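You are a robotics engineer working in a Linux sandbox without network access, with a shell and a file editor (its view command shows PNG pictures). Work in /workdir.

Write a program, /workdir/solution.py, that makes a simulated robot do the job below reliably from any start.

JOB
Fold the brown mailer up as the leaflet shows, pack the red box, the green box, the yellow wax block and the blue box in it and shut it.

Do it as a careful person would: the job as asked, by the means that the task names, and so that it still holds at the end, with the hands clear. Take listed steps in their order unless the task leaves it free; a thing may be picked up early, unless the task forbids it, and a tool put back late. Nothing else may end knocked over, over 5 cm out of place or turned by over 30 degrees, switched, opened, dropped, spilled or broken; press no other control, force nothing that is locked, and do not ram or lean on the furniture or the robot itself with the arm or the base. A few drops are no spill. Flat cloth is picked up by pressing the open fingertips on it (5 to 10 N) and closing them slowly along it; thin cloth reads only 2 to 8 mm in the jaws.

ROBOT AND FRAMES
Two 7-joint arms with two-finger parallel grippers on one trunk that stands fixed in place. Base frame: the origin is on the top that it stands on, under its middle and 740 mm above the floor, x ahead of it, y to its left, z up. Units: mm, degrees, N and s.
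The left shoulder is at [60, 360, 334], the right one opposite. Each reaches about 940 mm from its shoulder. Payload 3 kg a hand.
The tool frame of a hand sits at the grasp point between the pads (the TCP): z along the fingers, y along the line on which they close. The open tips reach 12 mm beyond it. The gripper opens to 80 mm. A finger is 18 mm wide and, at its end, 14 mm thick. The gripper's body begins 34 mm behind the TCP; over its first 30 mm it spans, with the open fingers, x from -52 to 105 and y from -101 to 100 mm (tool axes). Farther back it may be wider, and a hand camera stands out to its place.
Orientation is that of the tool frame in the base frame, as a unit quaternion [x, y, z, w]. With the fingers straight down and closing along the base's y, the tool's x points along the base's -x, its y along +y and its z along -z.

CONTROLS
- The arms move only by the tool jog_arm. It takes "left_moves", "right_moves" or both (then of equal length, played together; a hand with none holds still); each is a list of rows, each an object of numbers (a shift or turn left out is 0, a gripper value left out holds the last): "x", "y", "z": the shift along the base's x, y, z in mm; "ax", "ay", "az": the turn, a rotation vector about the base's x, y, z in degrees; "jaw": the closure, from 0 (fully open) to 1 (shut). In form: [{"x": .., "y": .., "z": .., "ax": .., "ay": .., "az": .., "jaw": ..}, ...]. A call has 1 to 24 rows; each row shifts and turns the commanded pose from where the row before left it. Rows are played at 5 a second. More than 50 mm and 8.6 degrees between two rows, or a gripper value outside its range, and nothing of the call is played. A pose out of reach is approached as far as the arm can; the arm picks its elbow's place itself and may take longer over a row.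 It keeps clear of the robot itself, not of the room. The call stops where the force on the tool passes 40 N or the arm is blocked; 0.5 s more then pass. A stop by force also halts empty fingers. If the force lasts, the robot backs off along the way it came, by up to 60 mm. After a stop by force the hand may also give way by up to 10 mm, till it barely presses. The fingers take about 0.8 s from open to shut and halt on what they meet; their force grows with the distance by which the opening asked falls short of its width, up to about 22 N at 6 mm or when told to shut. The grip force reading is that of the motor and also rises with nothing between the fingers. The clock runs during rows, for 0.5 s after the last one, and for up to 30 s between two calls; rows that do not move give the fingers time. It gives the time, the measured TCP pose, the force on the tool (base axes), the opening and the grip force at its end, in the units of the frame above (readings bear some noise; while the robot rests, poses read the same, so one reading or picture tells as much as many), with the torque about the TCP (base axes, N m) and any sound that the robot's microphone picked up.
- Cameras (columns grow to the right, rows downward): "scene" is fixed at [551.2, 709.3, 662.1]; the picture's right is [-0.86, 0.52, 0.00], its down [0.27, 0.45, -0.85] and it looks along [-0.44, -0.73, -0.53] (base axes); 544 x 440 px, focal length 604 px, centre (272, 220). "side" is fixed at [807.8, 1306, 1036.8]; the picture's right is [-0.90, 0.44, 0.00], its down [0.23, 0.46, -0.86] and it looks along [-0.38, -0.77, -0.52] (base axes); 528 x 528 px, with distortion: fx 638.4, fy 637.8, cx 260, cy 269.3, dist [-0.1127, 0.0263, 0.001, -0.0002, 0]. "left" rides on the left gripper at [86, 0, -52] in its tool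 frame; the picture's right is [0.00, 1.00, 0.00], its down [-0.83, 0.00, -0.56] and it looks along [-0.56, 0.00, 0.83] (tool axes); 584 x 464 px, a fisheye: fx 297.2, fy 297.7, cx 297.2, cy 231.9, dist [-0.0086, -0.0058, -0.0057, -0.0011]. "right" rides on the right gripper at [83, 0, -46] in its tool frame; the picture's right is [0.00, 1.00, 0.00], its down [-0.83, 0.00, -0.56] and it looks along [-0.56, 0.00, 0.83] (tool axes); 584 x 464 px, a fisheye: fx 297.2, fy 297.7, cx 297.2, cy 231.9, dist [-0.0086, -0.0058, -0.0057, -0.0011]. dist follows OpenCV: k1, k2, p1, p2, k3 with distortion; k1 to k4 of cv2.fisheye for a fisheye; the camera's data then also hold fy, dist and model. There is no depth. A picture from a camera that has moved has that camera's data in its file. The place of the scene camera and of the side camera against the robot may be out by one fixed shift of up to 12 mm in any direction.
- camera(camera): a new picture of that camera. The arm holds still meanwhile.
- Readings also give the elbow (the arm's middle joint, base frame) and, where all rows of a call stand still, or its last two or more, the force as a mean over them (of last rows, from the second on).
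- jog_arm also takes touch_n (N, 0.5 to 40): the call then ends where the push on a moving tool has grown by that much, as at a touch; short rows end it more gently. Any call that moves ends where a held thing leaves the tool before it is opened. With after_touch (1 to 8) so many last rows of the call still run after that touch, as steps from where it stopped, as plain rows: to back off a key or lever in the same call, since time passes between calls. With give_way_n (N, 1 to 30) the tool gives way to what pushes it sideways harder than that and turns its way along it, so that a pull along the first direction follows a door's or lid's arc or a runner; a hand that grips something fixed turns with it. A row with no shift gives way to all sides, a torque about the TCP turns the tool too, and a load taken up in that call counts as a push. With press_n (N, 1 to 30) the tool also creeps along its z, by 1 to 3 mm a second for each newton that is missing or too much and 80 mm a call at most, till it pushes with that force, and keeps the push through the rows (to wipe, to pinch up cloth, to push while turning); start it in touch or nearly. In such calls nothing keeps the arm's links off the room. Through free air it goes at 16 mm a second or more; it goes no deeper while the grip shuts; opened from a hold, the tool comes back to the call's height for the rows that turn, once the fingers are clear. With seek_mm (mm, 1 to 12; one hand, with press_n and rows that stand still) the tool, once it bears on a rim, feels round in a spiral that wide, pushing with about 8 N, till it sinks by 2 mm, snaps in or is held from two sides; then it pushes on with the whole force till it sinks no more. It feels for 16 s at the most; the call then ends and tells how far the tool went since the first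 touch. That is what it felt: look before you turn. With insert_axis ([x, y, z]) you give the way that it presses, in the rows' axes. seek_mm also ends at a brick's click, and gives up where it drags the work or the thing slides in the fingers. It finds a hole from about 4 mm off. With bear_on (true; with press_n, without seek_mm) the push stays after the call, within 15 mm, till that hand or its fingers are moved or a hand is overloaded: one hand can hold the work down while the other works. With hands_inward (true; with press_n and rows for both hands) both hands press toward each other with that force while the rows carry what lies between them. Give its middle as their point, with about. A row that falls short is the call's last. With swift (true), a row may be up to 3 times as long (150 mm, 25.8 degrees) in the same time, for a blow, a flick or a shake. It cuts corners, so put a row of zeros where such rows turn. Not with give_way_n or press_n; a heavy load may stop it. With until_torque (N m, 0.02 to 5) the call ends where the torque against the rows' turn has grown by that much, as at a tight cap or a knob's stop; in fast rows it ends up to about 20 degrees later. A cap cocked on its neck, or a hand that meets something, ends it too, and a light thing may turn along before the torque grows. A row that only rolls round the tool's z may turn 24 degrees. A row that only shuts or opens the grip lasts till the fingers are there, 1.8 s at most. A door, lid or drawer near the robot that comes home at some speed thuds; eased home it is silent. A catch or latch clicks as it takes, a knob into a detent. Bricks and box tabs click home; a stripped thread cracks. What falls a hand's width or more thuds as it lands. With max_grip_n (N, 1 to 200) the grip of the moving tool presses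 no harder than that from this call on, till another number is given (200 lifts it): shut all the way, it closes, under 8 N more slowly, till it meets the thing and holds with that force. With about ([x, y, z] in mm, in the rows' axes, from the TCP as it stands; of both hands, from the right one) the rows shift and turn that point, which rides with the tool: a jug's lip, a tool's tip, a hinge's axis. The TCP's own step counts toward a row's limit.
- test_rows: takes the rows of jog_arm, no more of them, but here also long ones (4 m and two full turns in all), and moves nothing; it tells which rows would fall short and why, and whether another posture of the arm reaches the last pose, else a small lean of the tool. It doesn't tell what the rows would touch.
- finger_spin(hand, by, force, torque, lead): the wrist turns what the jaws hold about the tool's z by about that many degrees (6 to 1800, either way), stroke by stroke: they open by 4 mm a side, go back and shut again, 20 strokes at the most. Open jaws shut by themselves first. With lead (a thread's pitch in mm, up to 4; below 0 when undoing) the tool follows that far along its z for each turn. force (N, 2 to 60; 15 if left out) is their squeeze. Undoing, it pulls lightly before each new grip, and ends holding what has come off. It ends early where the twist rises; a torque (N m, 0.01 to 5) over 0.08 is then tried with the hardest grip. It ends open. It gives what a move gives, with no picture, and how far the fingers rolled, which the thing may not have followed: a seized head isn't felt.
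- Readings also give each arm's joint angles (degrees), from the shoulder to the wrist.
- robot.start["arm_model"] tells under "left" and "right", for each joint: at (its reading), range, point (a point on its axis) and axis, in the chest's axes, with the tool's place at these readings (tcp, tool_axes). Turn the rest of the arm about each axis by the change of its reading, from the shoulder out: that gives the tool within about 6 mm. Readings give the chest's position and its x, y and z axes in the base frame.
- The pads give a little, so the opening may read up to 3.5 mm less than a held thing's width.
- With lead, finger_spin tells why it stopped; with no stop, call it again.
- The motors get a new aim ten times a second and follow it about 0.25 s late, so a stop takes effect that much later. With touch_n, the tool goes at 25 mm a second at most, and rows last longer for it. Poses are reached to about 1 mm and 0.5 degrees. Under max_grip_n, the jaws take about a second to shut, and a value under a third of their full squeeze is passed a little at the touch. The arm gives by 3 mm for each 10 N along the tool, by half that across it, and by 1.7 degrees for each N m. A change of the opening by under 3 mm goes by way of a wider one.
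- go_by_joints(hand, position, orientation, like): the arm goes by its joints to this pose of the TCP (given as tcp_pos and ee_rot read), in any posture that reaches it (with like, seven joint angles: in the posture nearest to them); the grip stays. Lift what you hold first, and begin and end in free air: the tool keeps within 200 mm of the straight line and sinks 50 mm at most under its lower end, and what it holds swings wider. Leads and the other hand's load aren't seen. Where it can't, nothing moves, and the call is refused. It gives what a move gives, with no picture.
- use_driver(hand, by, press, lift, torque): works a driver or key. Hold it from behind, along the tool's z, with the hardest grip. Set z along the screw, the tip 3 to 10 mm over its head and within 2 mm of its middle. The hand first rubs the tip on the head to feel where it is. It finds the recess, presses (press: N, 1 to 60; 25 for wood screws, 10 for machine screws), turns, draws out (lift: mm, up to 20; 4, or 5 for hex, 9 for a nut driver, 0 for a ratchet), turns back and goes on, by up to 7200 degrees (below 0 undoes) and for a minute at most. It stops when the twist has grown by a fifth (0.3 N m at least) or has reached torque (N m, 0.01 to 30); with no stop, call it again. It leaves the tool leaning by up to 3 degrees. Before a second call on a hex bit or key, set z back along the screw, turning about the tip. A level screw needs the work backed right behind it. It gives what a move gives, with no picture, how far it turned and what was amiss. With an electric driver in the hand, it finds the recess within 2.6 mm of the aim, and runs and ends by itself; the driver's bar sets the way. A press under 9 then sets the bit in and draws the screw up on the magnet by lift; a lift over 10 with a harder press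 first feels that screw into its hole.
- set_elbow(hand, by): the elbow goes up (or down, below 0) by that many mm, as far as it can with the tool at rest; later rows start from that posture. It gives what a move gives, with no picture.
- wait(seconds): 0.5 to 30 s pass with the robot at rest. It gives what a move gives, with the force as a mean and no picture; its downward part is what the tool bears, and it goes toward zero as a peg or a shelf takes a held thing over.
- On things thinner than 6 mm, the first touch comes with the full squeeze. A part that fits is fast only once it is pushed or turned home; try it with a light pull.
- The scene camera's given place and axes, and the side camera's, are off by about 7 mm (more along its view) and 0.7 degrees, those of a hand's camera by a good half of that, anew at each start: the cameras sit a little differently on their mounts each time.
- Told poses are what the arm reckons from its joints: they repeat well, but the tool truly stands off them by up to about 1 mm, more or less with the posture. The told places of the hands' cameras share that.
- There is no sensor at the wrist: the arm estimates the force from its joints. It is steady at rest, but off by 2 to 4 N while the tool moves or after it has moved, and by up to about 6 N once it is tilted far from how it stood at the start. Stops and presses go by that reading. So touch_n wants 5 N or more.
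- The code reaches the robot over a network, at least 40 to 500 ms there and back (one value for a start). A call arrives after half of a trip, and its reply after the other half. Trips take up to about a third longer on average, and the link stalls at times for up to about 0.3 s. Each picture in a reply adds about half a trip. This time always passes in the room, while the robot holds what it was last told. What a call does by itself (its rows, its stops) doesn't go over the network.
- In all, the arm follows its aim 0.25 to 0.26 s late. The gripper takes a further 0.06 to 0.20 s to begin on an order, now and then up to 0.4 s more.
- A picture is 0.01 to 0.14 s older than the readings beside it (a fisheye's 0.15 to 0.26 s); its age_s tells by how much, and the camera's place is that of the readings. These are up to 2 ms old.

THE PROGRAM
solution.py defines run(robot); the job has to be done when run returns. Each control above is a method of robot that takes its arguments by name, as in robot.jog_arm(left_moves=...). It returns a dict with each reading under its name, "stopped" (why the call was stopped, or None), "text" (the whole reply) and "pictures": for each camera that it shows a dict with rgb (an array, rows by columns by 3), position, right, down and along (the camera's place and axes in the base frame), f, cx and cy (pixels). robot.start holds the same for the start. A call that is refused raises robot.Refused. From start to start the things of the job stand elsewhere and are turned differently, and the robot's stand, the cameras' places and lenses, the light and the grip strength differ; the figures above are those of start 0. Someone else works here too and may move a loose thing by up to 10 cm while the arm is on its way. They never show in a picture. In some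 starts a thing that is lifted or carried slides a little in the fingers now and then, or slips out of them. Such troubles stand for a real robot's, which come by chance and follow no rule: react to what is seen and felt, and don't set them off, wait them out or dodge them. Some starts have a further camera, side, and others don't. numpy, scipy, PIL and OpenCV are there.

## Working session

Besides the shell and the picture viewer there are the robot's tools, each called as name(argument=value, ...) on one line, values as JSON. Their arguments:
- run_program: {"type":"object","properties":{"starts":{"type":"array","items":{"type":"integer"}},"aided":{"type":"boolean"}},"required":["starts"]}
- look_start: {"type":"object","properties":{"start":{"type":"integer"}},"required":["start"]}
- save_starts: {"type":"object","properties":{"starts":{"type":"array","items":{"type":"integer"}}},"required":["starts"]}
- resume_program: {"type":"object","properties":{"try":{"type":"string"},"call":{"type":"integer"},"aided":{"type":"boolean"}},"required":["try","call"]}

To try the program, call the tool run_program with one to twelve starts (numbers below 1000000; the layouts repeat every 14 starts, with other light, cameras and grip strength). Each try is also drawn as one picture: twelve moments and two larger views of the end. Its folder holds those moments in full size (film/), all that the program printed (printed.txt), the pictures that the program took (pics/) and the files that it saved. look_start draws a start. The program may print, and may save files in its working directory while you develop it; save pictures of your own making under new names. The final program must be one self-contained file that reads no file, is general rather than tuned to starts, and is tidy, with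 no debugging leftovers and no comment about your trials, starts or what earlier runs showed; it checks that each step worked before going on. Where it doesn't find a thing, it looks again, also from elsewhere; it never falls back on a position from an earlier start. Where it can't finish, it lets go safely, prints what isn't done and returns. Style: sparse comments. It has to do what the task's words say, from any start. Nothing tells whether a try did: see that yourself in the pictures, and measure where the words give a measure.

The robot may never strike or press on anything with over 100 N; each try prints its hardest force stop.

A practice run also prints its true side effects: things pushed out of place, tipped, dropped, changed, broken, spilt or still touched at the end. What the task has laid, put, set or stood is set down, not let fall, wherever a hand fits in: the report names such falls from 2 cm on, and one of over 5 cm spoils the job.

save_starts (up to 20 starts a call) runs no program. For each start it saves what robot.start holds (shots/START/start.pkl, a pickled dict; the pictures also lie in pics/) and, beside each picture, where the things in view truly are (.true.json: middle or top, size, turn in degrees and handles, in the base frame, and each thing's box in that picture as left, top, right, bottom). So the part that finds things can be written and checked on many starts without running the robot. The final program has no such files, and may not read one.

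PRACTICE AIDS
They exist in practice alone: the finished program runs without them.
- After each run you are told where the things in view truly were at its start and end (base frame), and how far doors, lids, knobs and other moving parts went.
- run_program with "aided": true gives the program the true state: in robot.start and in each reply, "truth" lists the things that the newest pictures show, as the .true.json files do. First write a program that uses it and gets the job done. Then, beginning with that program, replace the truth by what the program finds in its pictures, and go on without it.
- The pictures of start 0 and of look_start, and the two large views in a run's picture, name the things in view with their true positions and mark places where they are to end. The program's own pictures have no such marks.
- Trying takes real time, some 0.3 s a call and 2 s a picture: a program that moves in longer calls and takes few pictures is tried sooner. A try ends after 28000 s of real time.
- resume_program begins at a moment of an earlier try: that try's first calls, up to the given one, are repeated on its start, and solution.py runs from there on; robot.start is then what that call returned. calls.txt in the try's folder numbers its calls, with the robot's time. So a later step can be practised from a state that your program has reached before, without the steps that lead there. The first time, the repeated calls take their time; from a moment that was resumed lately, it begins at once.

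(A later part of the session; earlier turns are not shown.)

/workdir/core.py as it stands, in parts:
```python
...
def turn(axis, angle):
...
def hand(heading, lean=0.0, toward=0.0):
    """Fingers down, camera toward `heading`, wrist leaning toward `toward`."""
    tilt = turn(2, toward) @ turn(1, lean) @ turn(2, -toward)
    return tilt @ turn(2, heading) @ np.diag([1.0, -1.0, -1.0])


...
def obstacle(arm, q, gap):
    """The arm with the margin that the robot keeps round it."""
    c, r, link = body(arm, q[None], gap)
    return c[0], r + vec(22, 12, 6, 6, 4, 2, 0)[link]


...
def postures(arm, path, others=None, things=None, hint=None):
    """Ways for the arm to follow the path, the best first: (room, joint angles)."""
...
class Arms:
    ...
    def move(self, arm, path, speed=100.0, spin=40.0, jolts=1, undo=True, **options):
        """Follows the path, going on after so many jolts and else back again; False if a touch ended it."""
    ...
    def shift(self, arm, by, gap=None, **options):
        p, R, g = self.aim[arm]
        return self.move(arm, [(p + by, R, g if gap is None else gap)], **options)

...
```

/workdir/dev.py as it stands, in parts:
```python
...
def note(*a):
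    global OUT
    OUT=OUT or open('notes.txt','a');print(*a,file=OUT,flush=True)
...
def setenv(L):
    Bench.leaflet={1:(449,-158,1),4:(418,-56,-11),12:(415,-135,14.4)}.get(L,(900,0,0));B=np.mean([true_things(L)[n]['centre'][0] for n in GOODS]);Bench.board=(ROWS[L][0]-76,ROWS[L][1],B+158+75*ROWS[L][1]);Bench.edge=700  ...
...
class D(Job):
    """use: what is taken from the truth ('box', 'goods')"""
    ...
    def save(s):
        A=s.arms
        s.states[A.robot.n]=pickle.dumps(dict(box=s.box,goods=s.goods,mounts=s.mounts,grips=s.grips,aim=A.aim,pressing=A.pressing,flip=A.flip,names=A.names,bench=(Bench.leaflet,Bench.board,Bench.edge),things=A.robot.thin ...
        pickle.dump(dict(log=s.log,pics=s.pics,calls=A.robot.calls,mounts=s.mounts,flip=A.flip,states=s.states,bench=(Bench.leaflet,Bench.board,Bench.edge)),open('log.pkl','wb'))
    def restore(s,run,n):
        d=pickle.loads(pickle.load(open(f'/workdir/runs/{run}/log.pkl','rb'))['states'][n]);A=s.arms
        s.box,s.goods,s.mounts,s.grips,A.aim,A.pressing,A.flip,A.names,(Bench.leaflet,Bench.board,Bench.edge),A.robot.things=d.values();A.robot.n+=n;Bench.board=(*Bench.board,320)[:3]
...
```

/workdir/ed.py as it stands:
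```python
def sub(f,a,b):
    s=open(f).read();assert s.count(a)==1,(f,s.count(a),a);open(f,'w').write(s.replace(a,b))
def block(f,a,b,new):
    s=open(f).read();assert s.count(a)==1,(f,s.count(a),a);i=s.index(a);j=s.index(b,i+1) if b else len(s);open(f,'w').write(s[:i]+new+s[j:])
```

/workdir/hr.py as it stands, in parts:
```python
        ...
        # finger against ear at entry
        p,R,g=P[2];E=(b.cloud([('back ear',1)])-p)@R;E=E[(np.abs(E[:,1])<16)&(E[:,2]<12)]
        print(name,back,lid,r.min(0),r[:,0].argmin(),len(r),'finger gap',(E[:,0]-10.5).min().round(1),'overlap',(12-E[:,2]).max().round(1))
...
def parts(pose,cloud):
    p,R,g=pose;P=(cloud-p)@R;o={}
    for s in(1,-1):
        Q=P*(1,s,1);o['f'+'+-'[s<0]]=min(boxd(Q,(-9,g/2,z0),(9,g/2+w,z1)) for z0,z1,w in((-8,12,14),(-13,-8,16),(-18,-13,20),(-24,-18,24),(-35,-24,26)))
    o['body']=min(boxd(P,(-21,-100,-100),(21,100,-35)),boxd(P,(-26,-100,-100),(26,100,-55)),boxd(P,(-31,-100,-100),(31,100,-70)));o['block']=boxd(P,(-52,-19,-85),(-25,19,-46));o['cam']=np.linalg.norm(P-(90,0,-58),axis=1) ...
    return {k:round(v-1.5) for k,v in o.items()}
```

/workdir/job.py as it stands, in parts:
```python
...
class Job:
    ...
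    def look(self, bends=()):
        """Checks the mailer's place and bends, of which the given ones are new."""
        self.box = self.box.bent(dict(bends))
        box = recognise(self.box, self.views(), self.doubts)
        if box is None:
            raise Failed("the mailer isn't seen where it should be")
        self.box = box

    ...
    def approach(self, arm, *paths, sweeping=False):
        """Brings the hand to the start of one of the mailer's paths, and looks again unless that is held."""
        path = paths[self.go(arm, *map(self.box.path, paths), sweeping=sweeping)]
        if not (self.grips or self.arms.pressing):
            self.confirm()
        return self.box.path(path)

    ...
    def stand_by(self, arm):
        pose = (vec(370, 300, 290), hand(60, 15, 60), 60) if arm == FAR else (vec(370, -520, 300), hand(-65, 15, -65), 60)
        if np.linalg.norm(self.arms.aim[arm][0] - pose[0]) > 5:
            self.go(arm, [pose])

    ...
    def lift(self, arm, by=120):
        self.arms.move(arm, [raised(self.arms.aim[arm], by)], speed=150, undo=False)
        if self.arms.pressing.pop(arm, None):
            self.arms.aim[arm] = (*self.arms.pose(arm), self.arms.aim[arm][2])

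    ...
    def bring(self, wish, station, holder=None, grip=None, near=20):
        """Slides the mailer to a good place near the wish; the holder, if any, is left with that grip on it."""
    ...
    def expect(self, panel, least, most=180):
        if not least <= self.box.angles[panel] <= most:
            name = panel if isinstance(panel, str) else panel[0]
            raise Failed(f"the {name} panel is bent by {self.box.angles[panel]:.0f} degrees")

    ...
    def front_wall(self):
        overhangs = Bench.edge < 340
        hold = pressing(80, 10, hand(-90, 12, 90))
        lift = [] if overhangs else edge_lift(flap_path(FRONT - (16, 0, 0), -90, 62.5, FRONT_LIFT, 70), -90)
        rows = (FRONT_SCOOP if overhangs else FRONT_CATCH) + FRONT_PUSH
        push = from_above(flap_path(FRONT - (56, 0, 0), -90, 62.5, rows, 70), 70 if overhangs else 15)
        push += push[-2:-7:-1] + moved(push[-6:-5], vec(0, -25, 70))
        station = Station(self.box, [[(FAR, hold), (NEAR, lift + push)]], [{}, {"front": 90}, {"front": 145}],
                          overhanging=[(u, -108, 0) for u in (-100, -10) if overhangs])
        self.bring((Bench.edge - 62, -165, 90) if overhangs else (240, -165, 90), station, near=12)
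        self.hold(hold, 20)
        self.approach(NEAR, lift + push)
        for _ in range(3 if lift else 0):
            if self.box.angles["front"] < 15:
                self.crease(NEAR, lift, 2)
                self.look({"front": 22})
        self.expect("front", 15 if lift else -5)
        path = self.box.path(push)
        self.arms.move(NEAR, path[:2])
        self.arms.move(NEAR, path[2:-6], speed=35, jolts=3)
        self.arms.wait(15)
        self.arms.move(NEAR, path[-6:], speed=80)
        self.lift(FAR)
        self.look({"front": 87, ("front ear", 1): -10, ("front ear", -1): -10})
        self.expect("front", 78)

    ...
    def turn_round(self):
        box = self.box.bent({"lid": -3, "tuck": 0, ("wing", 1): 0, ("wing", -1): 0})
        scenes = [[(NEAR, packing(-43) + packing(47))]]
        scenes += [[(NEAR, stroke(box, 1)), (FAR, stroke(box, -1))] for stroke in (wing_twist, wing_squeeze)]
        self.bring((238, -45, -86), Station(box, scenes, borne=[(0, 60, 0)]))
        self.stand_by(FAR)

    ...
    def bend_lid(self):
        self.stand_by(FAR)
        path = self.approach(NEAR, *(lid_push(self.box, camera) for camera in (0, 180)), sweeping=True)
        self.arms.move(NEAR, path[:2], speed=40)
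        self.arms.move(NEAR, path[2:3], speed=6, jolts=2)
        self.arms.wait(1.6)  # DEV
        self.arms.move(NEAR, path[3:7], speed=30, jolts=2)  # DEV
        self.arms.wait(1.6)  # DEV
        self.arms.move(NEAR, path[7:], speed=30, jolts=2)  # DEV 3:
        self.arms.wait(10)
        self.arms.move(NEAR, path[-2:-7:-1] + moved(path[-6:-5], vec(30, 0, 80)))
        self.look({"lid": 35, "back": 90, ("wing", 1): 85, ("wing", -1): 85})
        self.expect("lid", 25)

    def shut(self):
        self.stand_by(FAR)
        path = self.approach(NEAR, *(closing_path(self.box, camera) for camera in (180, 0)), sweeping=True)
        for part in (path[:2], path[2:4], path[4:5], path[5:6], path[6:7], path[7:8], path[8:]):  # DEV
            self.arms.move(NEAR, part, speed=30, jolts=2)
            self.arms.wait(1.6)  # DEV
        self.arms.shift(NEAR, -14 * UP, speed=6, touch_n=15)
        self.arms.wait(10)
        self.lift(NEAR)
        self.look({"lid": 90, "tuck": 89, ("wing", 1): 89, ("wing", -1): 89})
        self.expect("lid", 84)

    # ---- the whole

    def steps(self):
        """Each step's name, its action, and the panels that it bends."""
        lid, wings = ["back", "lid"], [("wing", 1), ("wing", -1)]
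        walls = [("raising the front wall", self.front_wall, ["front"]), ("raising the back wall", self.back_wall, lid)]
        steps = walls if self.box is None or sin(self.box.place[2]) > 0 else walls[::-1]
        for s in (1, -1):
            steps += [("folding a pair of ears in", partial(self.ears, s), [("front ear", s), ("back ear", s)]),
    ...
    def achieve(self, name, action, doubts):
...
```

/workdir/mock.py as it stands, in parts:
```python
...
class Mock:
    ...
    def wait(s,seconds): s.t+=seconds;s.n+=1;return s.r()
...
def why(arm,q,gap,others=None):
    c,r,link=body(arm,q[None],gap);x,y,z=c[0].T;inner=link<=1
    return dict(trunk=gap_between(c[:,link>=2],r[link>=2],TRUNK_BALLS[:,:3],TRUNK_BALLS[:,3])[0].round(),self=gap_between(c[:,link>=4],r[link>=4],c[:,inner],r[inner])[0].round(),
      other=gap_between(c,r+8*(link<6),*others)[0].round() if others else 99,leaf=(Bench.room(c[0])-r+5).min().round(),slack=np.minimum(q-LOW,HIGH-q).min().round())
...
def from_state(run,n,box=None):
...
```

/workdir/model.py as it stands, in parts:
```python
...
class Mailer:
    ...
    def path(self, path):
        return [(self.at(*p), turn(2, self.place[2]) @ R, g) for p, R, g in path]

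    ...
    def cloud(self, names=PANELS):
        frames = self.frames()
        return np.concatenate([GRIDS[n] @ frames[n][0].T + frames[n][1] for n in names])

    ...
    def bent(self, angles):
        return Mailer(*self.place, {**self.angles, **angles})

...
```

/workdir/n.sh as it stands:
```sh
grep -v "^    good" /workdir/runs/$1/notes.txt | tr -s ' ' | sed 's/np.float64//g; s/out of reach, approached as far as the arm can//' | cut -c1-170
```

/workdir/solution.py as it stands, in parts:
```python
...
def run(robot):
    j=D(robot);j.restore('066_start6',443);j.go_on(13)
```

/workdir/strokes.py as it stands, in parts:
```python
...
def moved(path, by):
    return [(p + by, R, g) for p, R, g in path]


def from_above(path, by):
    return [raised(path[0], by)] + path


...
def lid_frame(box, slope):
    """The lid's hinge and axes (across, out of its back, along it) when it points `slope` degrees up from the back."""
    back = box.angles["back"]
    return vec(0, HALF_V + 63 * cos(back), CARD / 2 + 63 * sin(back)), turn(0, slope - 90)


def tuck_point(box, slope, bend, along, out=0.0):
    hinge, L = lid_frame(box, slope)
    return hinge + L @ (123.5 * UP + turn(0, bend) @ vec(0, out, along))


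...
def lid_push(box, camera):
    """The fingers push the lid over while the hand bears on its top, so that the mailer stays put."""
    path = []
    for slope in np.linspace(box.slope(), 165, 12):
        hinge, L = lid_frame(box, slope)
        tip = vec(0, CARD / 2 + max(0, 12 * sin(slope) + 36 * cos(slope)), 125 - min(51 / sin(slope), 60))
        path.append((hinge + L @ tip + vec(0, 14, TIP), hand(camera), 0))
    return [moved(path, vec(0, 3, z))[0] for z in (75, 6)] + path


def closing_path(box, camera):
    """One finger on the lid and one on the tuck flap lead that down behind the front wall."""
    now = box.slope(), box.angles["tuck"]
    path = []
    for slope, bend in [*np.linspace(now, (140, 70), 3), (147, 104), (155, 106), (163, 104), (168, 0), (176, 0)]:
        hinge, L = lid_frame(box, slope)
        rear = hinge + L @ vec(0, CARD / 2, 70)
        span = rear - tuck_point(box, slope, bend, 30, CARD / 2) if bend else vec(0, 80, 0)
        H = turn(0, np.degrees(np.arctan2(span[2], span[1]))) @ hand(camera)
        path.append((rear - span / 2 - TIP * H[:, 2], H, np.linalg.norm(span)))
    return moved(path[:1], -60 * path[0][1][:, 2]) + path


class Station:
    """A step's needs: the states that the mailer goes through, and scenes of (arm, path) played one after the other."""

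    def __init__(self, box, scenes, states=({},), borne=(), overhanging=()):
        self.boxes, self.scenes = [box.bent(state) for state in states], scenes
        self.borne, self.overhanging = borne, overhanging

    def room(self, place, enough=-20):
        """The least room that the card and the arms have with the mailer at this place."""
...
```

```bash
cd /workdir
cat > t.py <<'E'
from mock import *
from hr import parts
ang={'front':86,'back':86,'lid':47,'tuck':60,**{(n,s):a for s in(1,-1) for n,a in(('front ear',90),('back ear',90),('outer',90),('rim',90),('inner',90),('wing',88))}}
b=Mailer(0,0,0,ang)
C={}
for tw,ln,u in((150,45,-50),(135,45,-38),(120,45,-25),(120,35,-25),(135,35,-38)):
    H=hand(tw,ln,tw);v=68.5-min((H@vec(x,y,z))[1] for x in(9,-9) for y,z in((14,12),(-14,12),(26,-24),(-26,-24)))
    C[f'{tw}/{ln}']=(vec(u-(TIP*H[:,2])[0],v,50-(TIP*H[:,2])[2]),H,0)
for ln,u in((30,-40),(40,-40),(50,-40)):
    H=hand(90,ln,90);C[f'open{ln}']=(vec(u,68.5,50)-H@vec(-9,0,TIP),H,70)
for k,p in C.items(): print(k,p[0],parts(p,b.cloud()))
for L,place in((0,(238,-45,-86)),(4,(238,-45,-86)),(12,(238,-45,-86)),(1,(238,-45,-86))):
  setenv(L);B=b.put(place);th=cKDTree(B.cloud());print(L,place,round(B.room()))
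  for k,p in C.items():
      o=None;s=''
      for arm,path in((1,moved([p],vec(0,15,60))+[p]),(0,closing_path(b,0))):
        w=core.postures(arm,B.path(path),o,None)
        if not w: s+=' none';continue
        r,t=w[0];ws=[why(arm,q,24,o) for q in t];m={k:int(min(x[k] for x in ws)) for k in ws[0]}
        s+=f" | {r:.0f} {t[-1].round().astype(int)} { {k:v for k,v in m.items() if v<12} }";o=obstacle(arm,t[-1],24)
      print('  ',k,' '.join(s.split()))
E
python3 t.py
```

```text
150/45 [-57.3  88.   58.5] {'f+': 12, 'f-': 0, 'body': 4, 'block': 37, 'cam': 67}
135/45 [-44.   88.9  58.5] {'f+': 10, 'f-': 0, 'body': 9, 'block': 42, 'cam': 77}
120/45 [-29.2  88.4  58.5] {'f+': 7, 'f-': 1, 'body': 17, 'block': 46, 'cam': 91}
120/35 [-28.4  87.8  59.8] {'f+': 7, 'f-': 1, 'body': 12, 'block': 39, 'cam': 91}
135/35 [-42.9  88.5  59.8] {'f+': 10, 'f-': 0, 'body': 4, 'block': 38, 'cam': 77}
open30 [-40.   82.3  55.9] {'f+': 1, 'f-': 1, 'body': 31, 'block': 32, 'cam': 100}
open40 [-40.   83.1  53.4] {'f+': 1, 'f-': 1, 'body': 34, 'block': 41, 'cam': 101}
open50 [-40.   83.5  50.8] {'f+': 1, 'f-': 1, 'body': 37, 'block': 48, 'cam': 99}
0 (238, -45, -86) 38
   150/45 | 30 [ 42 18 0 145 89 43 -157] {} | 18 [ 42 2 23 166 -3 12 -25] {'slack': 8}
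   135/45 | 30 [ 38 21 4 140 72 47 -154] {} | -11 [ 42 2 23 166 -3 12 -25] {'other': -11, 'slack': 8}
   120/45 | 30 [ 41 25 1 133 58 53 -153] {} | -42 [ 42 2 23 166 -3 12 -25] {'other': -42, 'slack': 8}
   120/35 | 30 [ 43 22 3 137 54 43 -147] {} | -57 [ 42 2 23 166 -3 12 -25] {'other': -57, 'slack': 8}
   135/35 | 30 [ 45 19 1 142 69 37 -147] {} | -43 [ 42 2 23 166 -3 12 -25] {'other': -43, 'slack': 8}
   open30 | 30 [ 46 23 2 133 31 48 -154] {} | -88 [ 42 2 23 166 -3 12 -25] {'other': -88, 'slack': 8}
   open40 | 30 [ 43 27 1 127 33 59 -158] {} | -71 [ 42 2 23 166 -3 12 -25] {'other': -71, 'slack': 8}
   open50 | 30 [ 41 33 1 121 35 70 -160] {} | -57 [ 42 2 23 166 -3 12 -25] {'other': -57, 'slack': 8}
4 (238, -45, -86) 59
   150/45 | 30 [ 42 18 0 145 89 43 -157] {} | 18 [ 42 2 23 166 -3 12 -25] {'slack': 8}
   135/45 | 30 [ 38 21 4 140 72 47 -154] {} | -11 [ 42 2 23 166 -3 12 -25] {'other': -11, 'slack': 8}
   120/45 | 28 [ 41 25 1 133 58 53 -153] {} | -42 [ 42 2 23 166 -3 12 -25] {'other': -42, 'slack': 8}
   120/35 | 30 [ 43 22 3 137 54 43 -147] {} | -57 [ 42 2 23 166 -3 12 -25] {'other': -57, 'slack': 8}
   135/35 | 30 [ 45 19 1 142 69 37 -147] {} | -43 [ 42 2 23 166 -3 12 -25] {'other': -43, 'slack': 8}
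   open30 | 26 [ 46 23 2 133 31 48 -154] {} | -88 [ 42 2 23 166 -3 12 -25] {'other': -88, 'slack': 8}
   open40 | 13 [ 43 27 1 127 33 59 -158] {} | -71 [ 42 2 23 166 -3 12 -25] {'other': -71, 'slack': 8}
   open50 | 4 [ 41 33 1 121 35 70 -160] {'leaf': 4} | -57 [ 42 2 23 166 -3 12 -25] {'other': -57, 'slack': 8}
12 (238, -45, -86) 17
   150/45 | 2 [ 42 18 0 145 89 43 -157] {'leaf': 2} | 18 [ 42 2 23 166 -3 12 -25] {'slack': 8}
   135/45 | -12 [ 38 21 4 140 72 47 -154] {'leaf': -12} | -11 [ 42 2 23 166 -3 12 -25] {'other': -11, 'slack': 8}
   120/45 | -28 [ 41 25 1 133 58 53 -153] {'leaf': -28} | -42 [ 42 2 23 166 -3 12 -25] {'other': -42, 'slack': 8}
   120/35 | -18 [ 43 22 3 137 54 43 -147] {'leaf': -18} | -57 [ 42 2 23 166 -3 12 -25] {'other': -57, 'slack': 8}
   135/35 | -10 [ 45 19 1 142 69 37 -147] {'leaf': -10} | -43 [ 42 2 23 166 -3 12 -25] {'other': -43, 'slack': 8}
   open30 | -15 [ 46 23 2 133 31 48 -154] {'leaf': -15} | -88 [ 42 2 23 166 -3 12 -25] {'other': -88, 'slack': 8}
   open40 | -28 [ 43 27 1 127 33 59 -158] {'leaf': -28} | -71 [ 42 2 23 166 -3 12 -25] {'other': -71, 'slack': 8}
   open50 | -37 [ 41 33 1 121 35 70 -160] {'leaf': -37} | -57 [ 42 2 23 166 -3 12 -25] {'other': -57, 'slack': 8}
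1 (238, -45, -86) 16
   150/45 | 25 [ 42 18 0 145 89 43 -157] {} | 18 [ 42 2 23 166 -3 12 -25] {'slack': 8}
   135/45 | 30 [ 38 21 4 140 72 47 -154] {} | -11 [ 42 2 23 166 -3 12 -25] {'other': -11, 'slack': 8}
   120/45 | 30 [ 41 25 1 133 58 53 -153] {} | -42 [ 42 2 23 166 -3 12 -25] {'other': -42, 'slack': 8}
   120/35 | 30 [ 43 22 3 137 54 43 -147] {} | -57 [ 42 2 23 166 -3 12 -25] {'other': -57, 'slack': 8}
   135/35 | 30 [ 45 19 1 142 69 37 -147] {} | -43 [ 42 2 23 166 -3 12 -25] {'other': -43, 'slack': 8}
   open30 | 30 [ 46 23 2 133 31 48 -154] {} | -88 [ 42 2 23 166 -3 12 -25] {'other': -88, 'slack': 8}
   open40 | 26 [ 43 27 1 127 33 59 -158] {} | -71 [ 42 2 23 166 -3 12 -25] {'other': -71, 'slack': 8}
   open50 | 17 [ 41 33 1 121 35 70 -160] {} | -57 [ 42 2 23 166 -3 12 -25] {'other': -57, 'slack': 8}
```

```bash
cd /workdir && python3 - <<'E'
from ed import *
sub('strokes.py','125 - min(51 / sin(slope), 60))','125 - min(48.5 / sin(slope), 60))')
sub('strokes.py','np.linspace(box.slope(), 165, 12)','np.linspace(box.slope(), 160, 12)')
block('strokes.py','def closing_path','class Station','''def rear_stop():
    """The shut fingers stand behind the back wall."""
    return [(vec(u, v, z), hand(157, 48, 157), 0) for u, v, z in ((-100, 110, 120), (-70, 96, 58), (-70, 86.5, 58))]


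def closing_path(box, camera):
    """One finger on the lid and one on the tuck flap lead that down behind the front wall."""
    now, path = (box.slope(), box.angles["tuck"]), []
    for slope, bend in [*np.linspace(now, (np.clip(now[0] + 3, 144, 150), 109), 5), (156, 109), (164, 105), (169, 0), (176, 0)]:
        hinge, L = lid_frame(box, slope)
        rear = hinge + L @ vec(0, CARD / 2, 70)
        span = rear - tuck_point(box, slope, bend, 31, CARD / 2) if bend else vec(0, 80, 0)
        H = turn(0, np.degrees(np.arctan2(span[2], span[1]))) @ hand(camera)
        path.append((rear - span / 2 - TIP * H[:, 2] - (18, 0, 0), H, np.linalg.norm(span)))
    return moved(path[:1], -60 * path[0][1][:, 2]) + path


''')
block('job.py','    def shut','    # ---- the whole','''    def shut(self):
        self.stand_by(NEAR)
        self.arms.move(FAR, self.approach(FAR, rear_stop()), speed=50)
        path = self.approach(NEAR, *(closing_path(self.box, camera) for camera in (0, 180)), sweeping=True)
        for part in (path[:4], path[4:6], path[6:7], path[7:8], path[8:]):  # DEV
            self.arms.move(NEAR, part, speed=30, jolts=2)
            self.arms.wait(1.6)  # DEV
        self.arms.shift(NEAR, -14 * UP, speed=6, touch_n=15)
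        self.arms.wait(10)
        self.lift(NEAR)
        self.arms.move(FAR, self.box.path(rear_stop()[1::-1]))
        self.look({"lid": 90, "tuck": 89, ("wing", 1): 89, ("wing", -1): 89})
        self.arms.wait(30)  # DEV
        self.expect("lid", 84)

''')
sub('job.py','self.look({"lid": 35, "back": 90, ("wing", 1): 85, ("wing", -1): 85})','self.look({"lid": 45, ("wing", 1): 87, ("wing", -1): 87})')
sub('job.py','self.expect("lid", 25)','self.expect("lid", 30)')
sub('job.py','''        self.bring((238, -45, -86)''','''        scenes += [[(FAR, rear_stop())]]
        self.bring((238, -45, -86)''')
E
cat > t.py <<'E'
from mock import *
from hr import parts
j=from_state('066_start6',443)
print([parts(p,j.box.put((0,0,0)).bent({'lid':45,('wing',-1):88}).cloud()) for p in rear_stop()])
for st in j.steps()[13:]: j.achieve(*st)
E
python3 t.py -v | tr -s ' ' | cut -c1-270 | sed -n '1,3p;/bending the lid/,$p'
```

```text
[{'f+': 56, 'f-': 48, 'body': 63, 'block': 96, 'cam': 107}, {'f+': 21, 'f-': 8, 'body': 11, 'block': 40, 'cam': 74}, {'f+': 12, 'f-': 0, 'body': 8, 'block': 33, 'cam': 67}]
== bending the wings 0 0
 station [238. -45. -86.] 9.3 13s
== bending the lid 139.0 62
 MOCK plan F [370. 300. 290.] room 30 [ 4 -36 0 158 15 65 -123] [ 4 -36 0 158 15 65 -123] 2 {}
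 MOCK plan N [259. -43. 100.] room 30 [ 48 -10 0 148 0 42 -46] [ 53 2 5 161 0 18 -36] 16 {}
 MOCK route 2 () 0.1 [57.6 23. ]
== shutting the lid 178.8 77
 MOCK plan N [ 370. -520. 300.] room 30 [ -31 -26 0 148 9 71 -150] [ -31 -26 0 148 9 71 -150] 2 {}
 MOCK plan F [319. 31. 58.] room 18 [ 36 5 -1 153 85 46 -150] [ 38 18 2 148 98 44 -161] 5 {'leaf': (18, 4)}
 MOCK plan N [195. -30. 83.] room 29 [ 90 -5 -39 144 19 61 -55] [ 84 3 -15 163 4 13 -29] 13 {}
```

resume_program(try="066_start6", call=443, aided=true)

```text
start 6: the program ran to its end; ended at 1663 s after 332 calls; force stops 0; side effects: none; picture: runs/072_start6/film.png
truly, at the start (base frame, mm): brown mailer middle [192.0, -155.0, 2.0], turned 100.0 degrees; red box middle [73.0, 173.0, 22.0], turned 96.0 degrees; brown mailer inside top [188.0, -156.0, 3.0], turned 100.0 degrees; green box middle [6.0, 166.0, 22.0], turned 96.0 degrees; yellow wax block middle [204.0, 187.0, 21.0], turned 96.0 degrees; blue box middle [140.0, 181.0, 21.0], turned 96.0 degrees
truly, at the end (base frame, mm): brown mailer middle [257.0, -50.0, 2.0], turned -74.0 degrees; red box middle [239.0, 10.0, 13.0], turned 16.0 degrees; green box middle [252.0, -23.0, 13.0], turned 16.0 degrees; brown mailer tuck flap middle [192.0, -69.0, 131.0], turned to 34.0 degrees (shut 90.0, open 0.0); brown mailer left back ear middle [264.0, 56.0, 32.0], turned to 89.6 degrees (shut 90.0, open 0.0); brown mailer left lid wing middle [230.0, 38.0, 79.0], turned to 88.2 degrees (shut 90.0, open 0.0); brown mailer lid middle [269.0, -47.0, 98.0], turned to 58.4 degrees (shut 90.0, open 0.0); brown mailer left wall top middle [229.0, 46.0, 65.0], turned to 90.2 degrees (shut 90.0, open 0.0); brown mailer back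 wall middle [319.0, -32.0, 33.0], turned to 89.1 degrees (shut 90.0, open 0.0); brown mailer left outer wall middle [228.0, 49.0, 33.0], turned to 89.5 degrees (shut 90.0, open 0.0); brown mailer front wall middle [193.0, -69.0, 33.0], turned to 84.6 degrees (shut 90.0, open 0.0); brown mailer right lid wing middle [282.0, -140.0, 79.0], turned to 88.2 degrees (shut 90.0, open 0.0); brown mailer right wall top middle [285.0, -146.0, 65.0], turned to 76.1 degrees (shut 90.0, open 0.0); brown mailer right inner wall middle [284.0, -143.0, 35.0], turned to 103.1 degrees (shut 90.0, open 0.0); brown mailer right outer wall middle [286.0, -150.0, 33.0], turned to 89.7 degrees (shut 90.0, open 0.0); order board middle [110.0, 177.0, 6.0], turned 96.0 degrees
truly, parts that move: brown mailer lid turns from 90 (shut) to 0 (open) degrees: -2.4 at the start, -7.1 to 90.2 on the way, 58.4 at the end; brown mailer right wall top turns from 90 (shut) to 0 (open) degrees: 75.8 at the start, 75.8 to 76.1 on the way, 76.1 at the end; brown mailer right lid wing turns from 90 (shut) to 0 (open) degrees: 3 at the start, 2.7 to 140.1 on the way, 88.2 at the end; brown mailer right inner wall turns from 90 (shut) to 0 (open) degrees: 103.4 at the start, 103.1 to 103.4 on the way, 103.1 at the end; brown mailer tuck flap turns from 90 (shut) to 0 (open) degrees: -14.5 at the start, -14.5 to 104.4 on the way, 34 at the end; brown mailer right outer wall turns from 90 (shut) to 0 (open) degrees: 89.7 at the start, 89.7 to 89.7 on the way, 89.7 at the end; brown mailer right front ear turns from 90 (shut) to 0 (open) degrees: 89.6 at the start, 89.6 to 89.6 on the way, 89.6 at the end; brown mailer back wall turns from 90 (shut) to 0 (open) degrees: 85.8 at the start, 85.5 to 89.5 on the way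, 89.1 at the end
While shutting the lid, the lid panel is bent by 58 degrees; trying again.
While shutting the lid, the lid panel is bent by 58 degrees; trying again.
While shutting the lid, the lid panel is bent by 58 degrees; trying again.
FAILED the lid panel is bent by 58 degrees
```

```bash
cd /workdir; ./n.sh 072_start6 | awk '/== bending the lid/{f=1} f' | head -42
```

```text
== bending the lid 545
#554 t1153 approach/bend_lid [237. -46. -85.] 
#558 t1162 held [237. -46. -85.] tuck=98
 N [ -0.4 113. 154.5] err [1.8 0.5 5.5] F [ 0.7 -3.2 14.2] q [ 43 0 5 150 2 31 -48] gap 0.0
#561 t1168 held [237. -46. -85.] lid=23 tuck=72
 N [ -0.2 58.6 149.8] err [0.4 0.2 4.3] F [-0.2 -1.4 11. ] q [ 46 -5 8 157 2 28 -43] gap 0.0
#564 t1183 held [237. -46. -85.] lid=73 tuck=61 wing+=88 rim-=91 wing-=88
 N [ -0.2 21.4 100.7] err [-0.4 0.2 0.7] F [0.1 0.2 3.7] q [ 47 1 11 161 -1 18 -36] gap 0.0
#569 t1188 bend_lid [237. -46. -85.] lid=46
== shutting the lid 569
#577 t1202 approach/shut [237. -46. -85.] 
#584 t1213 approach/shut [237. -46. -85.] 
#587 t1222 held [238. -46. -85.] lid=60 tuck=69
 N [-17.7 -12.5 131.7] err [ 0.5 -0.3 0.5] F [0.9 0. 0.1] q [ 77 -4 -16 157 17 35 -48] gap 66.6
 F [-70.1 87. 57.5] err [ 0.5 0.1 -0.5] F [ 3.1 -0.1 -0.5] q [ 35 18 6 149 100 42 -162] gap 0.0
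#590 t1226 held [242. -47. -82.] lid=74 tuck=61
 N [-17.6 -16.4 119.9] err [-1.3 -0.5 0.7] F [-5. -0.5 3.7] q [ 76 -4 -12 162 1 22 -32] gap 54.7
 F [-70.5 88.3 57.5] err [ 1.7 0.6 -0.5] F [ 6.7 1.9 -0.8] q [ 35 18 6 149 100 42 -162] gap 0.0
#593 t1231 held [243. -48. -82.] lid=85 tuck=59
 N [-18.4 -26.3 101.5] err [-1.7 0.2 0.7] F [-3. -0.5 3.5] q [ 71 0 -9 163 -41 14 6] gap 54.4
 F [-70.5 88.2 57.6] err [ 1.6 0.6 -0.4] F [6. 1.9 0.2] q [ 35 18 6 149 100 42 -162] gap 0.0
#596 t1236 held [243. -48. -82.] back=87 lid=90 tuck=20
 N [-18.3 -31.1 91.2] err [-1.4 0.2 3.5] F [-1.1 -1.3 12.4] q [ 72 2 -10 161 -65 16 31] gap 56.1
 F [-70.5 87.1 57.3] err [ 0.5 0.5 -0.7] F [ 3.8 1.6 -1. ] q [ 35 18 6 149 100 42 -162] gap 0.0
#599 t1241 held [242. -48. -82.] front=85 lid=87 tuck=39
 N [-18.1 -41.8 83.8] err [0.1 0.1 1.1] F [0.2 0.1 5. ] q [ 68 3 0 164 0 13 -27] gap 80.1
 F [-70.4 86.9 57.5] err [ 0.3 0.4 -0.5] F [2.2 0.1 1. ] q [ 35 18 6 149 100 42 -162] gap 0.0
#602 t1255 held [242. -48. -82.] lid=89 tuck=25
 N [-18. -41.6 81.3] err [-0.1 -0.1 0.2] F [1.1 0.5 4.8] q [ 75 3 -7 164 0 12 -27] gap 80.1
 F [-70.3 86.9 57.5] err [0. 0. 0.] F [ 2. 0.2 -0.2] q [ 35 18 6 149 100 42 -162] gap 0.0
#608 t1261 shut [242. -48. -82.] lid=58 tuck=36
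#610 t1294 held [242. -48. -82.] 
 N [-23.5 -45. 199.4] err [ 0.1 0.6 -1.7] F [-0.1 0.8 0. ] q [ 73 -21 -6 163 -4 38 -24] gap 80.1
 F [-97.1 110.3 120.1] err [-0.2 0.3 0.1] F [1.7 1.1 0.3] q [ 31 5 3 154 86 45 -151] gap 0.0
WITHDRAW the lid panel is bent by 58 degrees
#621 t1310 find_mailer [242. -48. -82.] 
#632 t1327 approach/shut [242. -48. -82.] 
#639 t1339 approach/shut [242. -48. -82.] 
#642 t1347 held [244. -48. -82.] lid=67 tuck=47
 N [-18.2 -27.4 119.1] err [-0.2 0.2 0.4] F [ 0.6 -0.8 1.7] q [ 81 -4 -17 161 10 27 -43] gap 71.1
 F [-69.8 86.6 57.3] err [ 0.1 -0.2 -0.7] F [ 2.5 1.1 -0.4] q [ 37 17 4 149 104 42 -163] gap 0.0
#645 t1352 held [248. -49. -79.] lid=77
```

```bash
cd /workdir
python3 - <<'E'
from ed import *
sub('strokes.py','np.linspace(box.slope(), 160, 12)','np.linspace(box.slope(), 152, 11)')
block('strokes.py','def closing_path','class Station','''def closing_path(box, camera):
    """One fingertip holds the lid down while the other pad takes the tuck flap's edge in behind the front wall."""
    low, now, path = np.clip(box.slope() + 1, 141, 147), box.angles["tuck"], []
    for slope, bend, along, overlap in ((box.slope(), now, 65, 14), (low, now, 65, 12), (low, now, 57, 12),
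                                        (low + 1, 80, 57, 9), (low + 2, 92, 57, 4), (low + 3, 100, 55, 0),
                                        (150, 107, 48, 0), (157, 108, 44, 0)):
        (hinge, L), front = lid_frame(box, slope), tuck_point(box, slope, bend, along, CARD / 2)
        depth = (hinge - front) @ L[:, 1] + CARD / 2
        tilt = turn(0, slope - 180 + np.degrees(np.arcsin(depth / np.hypot(80, overlap)) + np.arctan2(overlap, 80)))
        path.append((front + tilt @ vec(-25, 40, TIP - overlap), tilt @ hand(camera), 80))
    for hinge, L in (lid_frame(box, 166), lid_frame(box, 176)):
        path.append((hinge + L @ vec(0, CARD / 2, 70) + vec(-25, -40, TIP), hand(camera), 80))
    return from_above(path, 65)


''')
sub('job.py','for part in (path[:4], path[4:6], path[6:7], path[7:8], path[8:]):','for part in (path[:4], path[4:6], path[6:8], path[8:9], path[9:10], path[10:]):')
sub('job.py','self.look({"lid": 45, (','self.look({"lid": 40, (')
sub('job.py','self.expect("lid", 30)','self.expect("lid", 25)')
E
cat > t.py <<'E'
from mock import *
from hr import parts
j=from_state('072_start6',569)
b=j.box.put((0,0,0)).bent({'lid':40});j.box=j.box.bent({'lid':40})
for p,(s,t) in zip(closing_path(b,0),((126,61),(126,61),(141,61),(141,61),(142,80),(143,92),(144,100),(150,107),(157,108),(166,95),(176,90))):
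    c=b.bent({'lid':s-86,'tuck':t});print(p[0],round(np.degrees(np.arcsin(p[1][1,2]))),[{k:v for k,v in parts(p,c.cloud([n])).items() if v<9} for n in('lid','tuck','front')])
for st in j.steps()[17:]: j.achieve(*st)
E
python3 t.py -v | tr -s ' ' | cut -c1-270
cat > solution.py <<'E'
import sys;sys.path.insert(0,'/workdir')
from dev import *
def run(robot):
    j=D(robot);j.restore('066_start6',443)
    try:
        for st in j.steps()[13:]: note('==',st[0]);st[1]()
    except Failed as e: print(e)
    j.save()
E
```

```text
[-25. -29.7 221.6] 1 [{}, {}, {}]
[-25. -29.7 156.6] 1 [{'f-': 0}, {'f+': 7}, {}]
[-25. -50.4 129.6] 15 [{'f-': 0}, {'f+': 6}, {}]
[-25. -42.1 128. ] 8 [{'f-': 2}, {'f+': -1}, {}]
[-25. -34.8 115.9] 14 [{'f-': 1}, {'f+': -1}, {}]
[-25. -27.5 109.5] 13 [{'f-': 0, 'body': 4, 'cam': 8}, {'f+': -1, 'body': 4, 'cam': 8}, {}]
[-25. -19.8 105.9] 8 [{'f-': 2, 'body': 1, 'cam': 6}, {'f+': 1, 'body': 1, 'cam': 5}, {}]
[-25. -13.1 96.3] 7 [{'f-': 0, 'body': 1}, {'f+': 1, 'body': 1}, {}]
[-25. -14. 87.8] 10 [{'f-': 1, 'body': 4}, {'f+': 0, 'body': 4}, {'f+': 2}]
[-25. -39.8 94.7] 0 [{'f-': 0}, {}, {}]
[-25. -41.9 82.7] 0 [{'f-': 0}, {}, {}]
== shutting the lid 0 0
 MOCK plan N [ 370. -520. 300.] room 30 [ -31 -26 0 148 9 71 -150] [ -31 -26 0 148 9 71 -150] 2 {}
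 MOCK plan F [317. 31. 58.] room 14 [ 33 5 1 154 86 45 -150] [ 36 17 5 149 100 43 -162] 5 {'leaf': (14, 4)}
 MOCK plan N [193. -25. 83.] room 30 [ 93 -25 -28 159 -18 43 -15] [ 82 4 -12 163 4 14 -29] 13 {}
```

resume_program(try="066_start6", call=443, aided=true)

```text
start 6: the program ran to its end; ended at 1302 s after 171 calls; force stops 1, the hardest at 52 N; side effects: none; picture: runs/073_start6/film.png
truly, at the start (base frame, mm): brown mailer middle [192.0, -155.0, 2.0], turned 100.0 degrees; red box middle [73.0, 173.0, 22.0], turned 96.0 degrees; brown mailer inside top [188.0, -156.0, 3.0], turned 100.0 degrees; green box middle [6.0, 166.0, 22.0], turned 96.0 degrees; yellow wax block middle [204.0, 187.0, 21.0], turned 96.0 degrees; blue box middle [140.0, 181.0, 21.0], turned 96.0 degrees
truly, at the end (base frame, mm): brown mailer middle [220.0, -47.0, 2.0], turned -86.0 degrees; brown mailer left back ear middle [248.0, 56.0, 32.0], turned to 89.6 degrees (shut 90.0, open 0.0); brown mailer left wall top middle [212.0, 53.0, 65.0], turned to 90.0 degrees (shut 90.0, open 0.0); brown mailer lid middle [222.0, -47.0, 62.0], turned to 92.9 degrees (shut 90.0, open 0.0); brown mailer back wall middle [284.0, -42.0, 33.0], turned to 89.3 degrees (shut 90.0, open 0.0); brown mailer left inner wall middle [212.0, 49.0, 34.0], turned to 89.3 degrees (shut 90.0, open 0.0); brown mailer left outer wall middle [212.0, 56.0, 33.0], turned to 89.5 degrees (shut 90.0, open 0.0); brown mailer tuck flap middle [160.0, -52.0, 32.0], turned to 86.5 degrees (shut 90.0, open 0.0); brown mailer front wall middle [154.0, -52.0, 33.0], turned to 86.1 degrees (shut 90.0, open 0.0); brown mailer left front ear middle [175.0, 50.0, 34.0], turned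 to 89.5 degrees (shut 90.0, open 0.0); brown mailer right wall top middle [228.0, -147.0, 64.0], turned to 93.0 degrees (shut 90.0, open 0.0); brown mailer right lid wing middle [229.0, -139.0, 39.0], turned to 89.0 degrees (shut 90.0, open 0.0); brown mailer right inner wall middle [227.0, -143.0, 33.0], turned to 86.3 degrees (shut 90.0, open 0.0); brown mailer right front ear middle [190.0, -150.0, 34.0], turned to 89.5 degrees (shut 90.0, open 0.0); brown mailer right outer wall middle [228.0, -150.0, 33.0], turned to 89.6 degrees (shut 90.0, open 0.0); order board middle [110.0, 177.0, 6.0], turned 96.0 degrees
truly, parts that move: brown mailer lid turns from 90 (shut) to 0 (open) degrees: -2.4 at the start, -7.5 to 92.9 on the way, 92.9 at the end; brown mailer right wall top turns from 90 (shut) to 0 (open) degrees: 75.8 at the start, 75.8 to 93.6 on the way, 93 at the end; brown mailer right lid wing turns from 90 (shut) to 0 (open) degrees: 3 at the start, 3 to 139.2 on the way, 89 at the end; brown mailer right inner wall turns from 90 (shut) to 0 (open) degrees: 103.4 at the start, 85.7 to 103.4 on the way, 86.3 at the end; brown mailer tuck flap turns from 90 (shut) to 0 (open) degrees: -14.5 at the start, -14.5 to 104 on the way, 86.5 at the end; brown mailer right outer wall turns from 90 (shut) to 0 (open) degrees: 89.7 at the start, 89.6 to 89.7 on the way, 89.6 at the end; brown mailer right front ear turns from 90 (shut) to 0 (open) degrees: 89.6 at the start, 89.5 to 89.6 on the way, 89.5 at the end; brown mailer back wall turns from 90 (shut) to 0 (open) degrees: 85.8 at the start, 85.5 to 89.3 on the way, 89.3 at the end
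```

```bash
cd /workdir; ./n.sh 073_start6 | awk '/bend_lid \[.*lid=/{f=1} f' | grep -v "^ F " | head -42
```

```text
(no output)
```

```bash
cd /workdir && ./n.sh 073_start6 | awk '/== bending the lid/{f=1} f' | grep -v "^ F " | head -42
```

```text
== bending the lid
#554 t1154 approach/bend_lid [235. -46. -86.] 
#558 t1164 held [235. -46. -86.] tuck=98
 N [ -0.4 112.1 154.6] err [0.9 0.4 5.6] F [ 0.8 -2.5 13.1] q [ 47 -1 1 150 2 31 -47] gap 0.0
#561 t1170 held [235. -46. -86.] lid=23 tuck=72
 N [ -0.6 59.1 149.9] err [0.4 0.6 4.1] F [ 0.2 -0.2 10.8] q [ 50 -5 4 157 2 28 -42] gap 0.0
#564 t1185 held [234. -46. -86.] lid=64 tuck=61 rim+=94 inner+=86 wing+=88 rim-=90 wing-=88
 N [ -0.3 25.6 108.8] err [-0.1 0.3 0.6] F [0.5 0.6 3.9] q [ 51 0 6 161 0 20 -37] gap 0.0
#569 t1189 bend_lid/_run_code [234. -46. -86.] lid=39 wing+=85 wing-=86
== shutting the lid
#577 t1203 approach/shut [234. -46. -86.] 
#584 t1215 approach/shut [234. -46. -86.] 
#587 t1224 held [234. -46. -86.] lid=54 wing+=88 wing-=88
 N [-25.4 -42.9 128.9] err [-0.1 0.4 0.8] F [-0.2 0.8 1.3] q [ 89 -7 -22 164 -29 21 0] gap 80.1
#590 t1229 held [234. -45. -86.] tuck=87
 N [-25.9 -28.2 113.7] err [0.1 0.9 4.1] F [-4. -3.4 10.2] q [ 84 -2 -20 162 -46 18 14] gap 80.1
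 ! 591 jog_arm ['stopped in row 4 (right hand): force at 52 N']
#594 t1236 held [241. -45. -86.] back=88 lid=66 tuck=100
 N [-24.2 -12.6 95.9] err [ 1.3 -0.7 -0.4] F [-3.8 1.2 4.9] q [ 84 2 -21 162 -19 13 -12] gap 80.1
#597 t1240 held [241. -45. -86.] lid=73
 N [-24.6 -13.5 87.4] err [ 1.3 -0.3 -0.5] F [-3.1 -0.5 7.7] q [ 87 5 -25 162 -33 11 1] gap 80.1
#600 t1245 held [220. -47. -86.] back=89 lid=74 tuck=97
 N [-23.3 -38.5 93.2] err [ 2.2 -1.5 -1.6] F [2.9 0.5 3. ] q [ 82 1 -13 163 5 16 -29] gap 80.1
#603 t1249 held [220. -47. -86.] lid=88 tuck=91
 N [-23.7 -40.6 81.4] err [ 2.1 -1.2 -1.4] F [0.4 0.3 4.1] q [ 82 4 -12 163 8 14 -31] gap 80.1
#606 t1263 held [220. -47. -86.] lid=93 tuck=86
 N [-23.7 -40.8 77.1] err [0.1 0.1 0.1] F [-0.3 -0.9 5.3] q [ 82 5 -12 163 8 13 -31] gap 79.9
#612 t1268 shut/_run_code [220. -47. -86.] inner-=89
#614 t1301 held [220. -47. -86.] 
 N [-23.3 -27.1 196.8] err [-0.2 -0.4 -0.2] F [-0.3 -0.1 -0.2] q [ 79 -20 -12 162 -5 38 -22] gap 80.1
```

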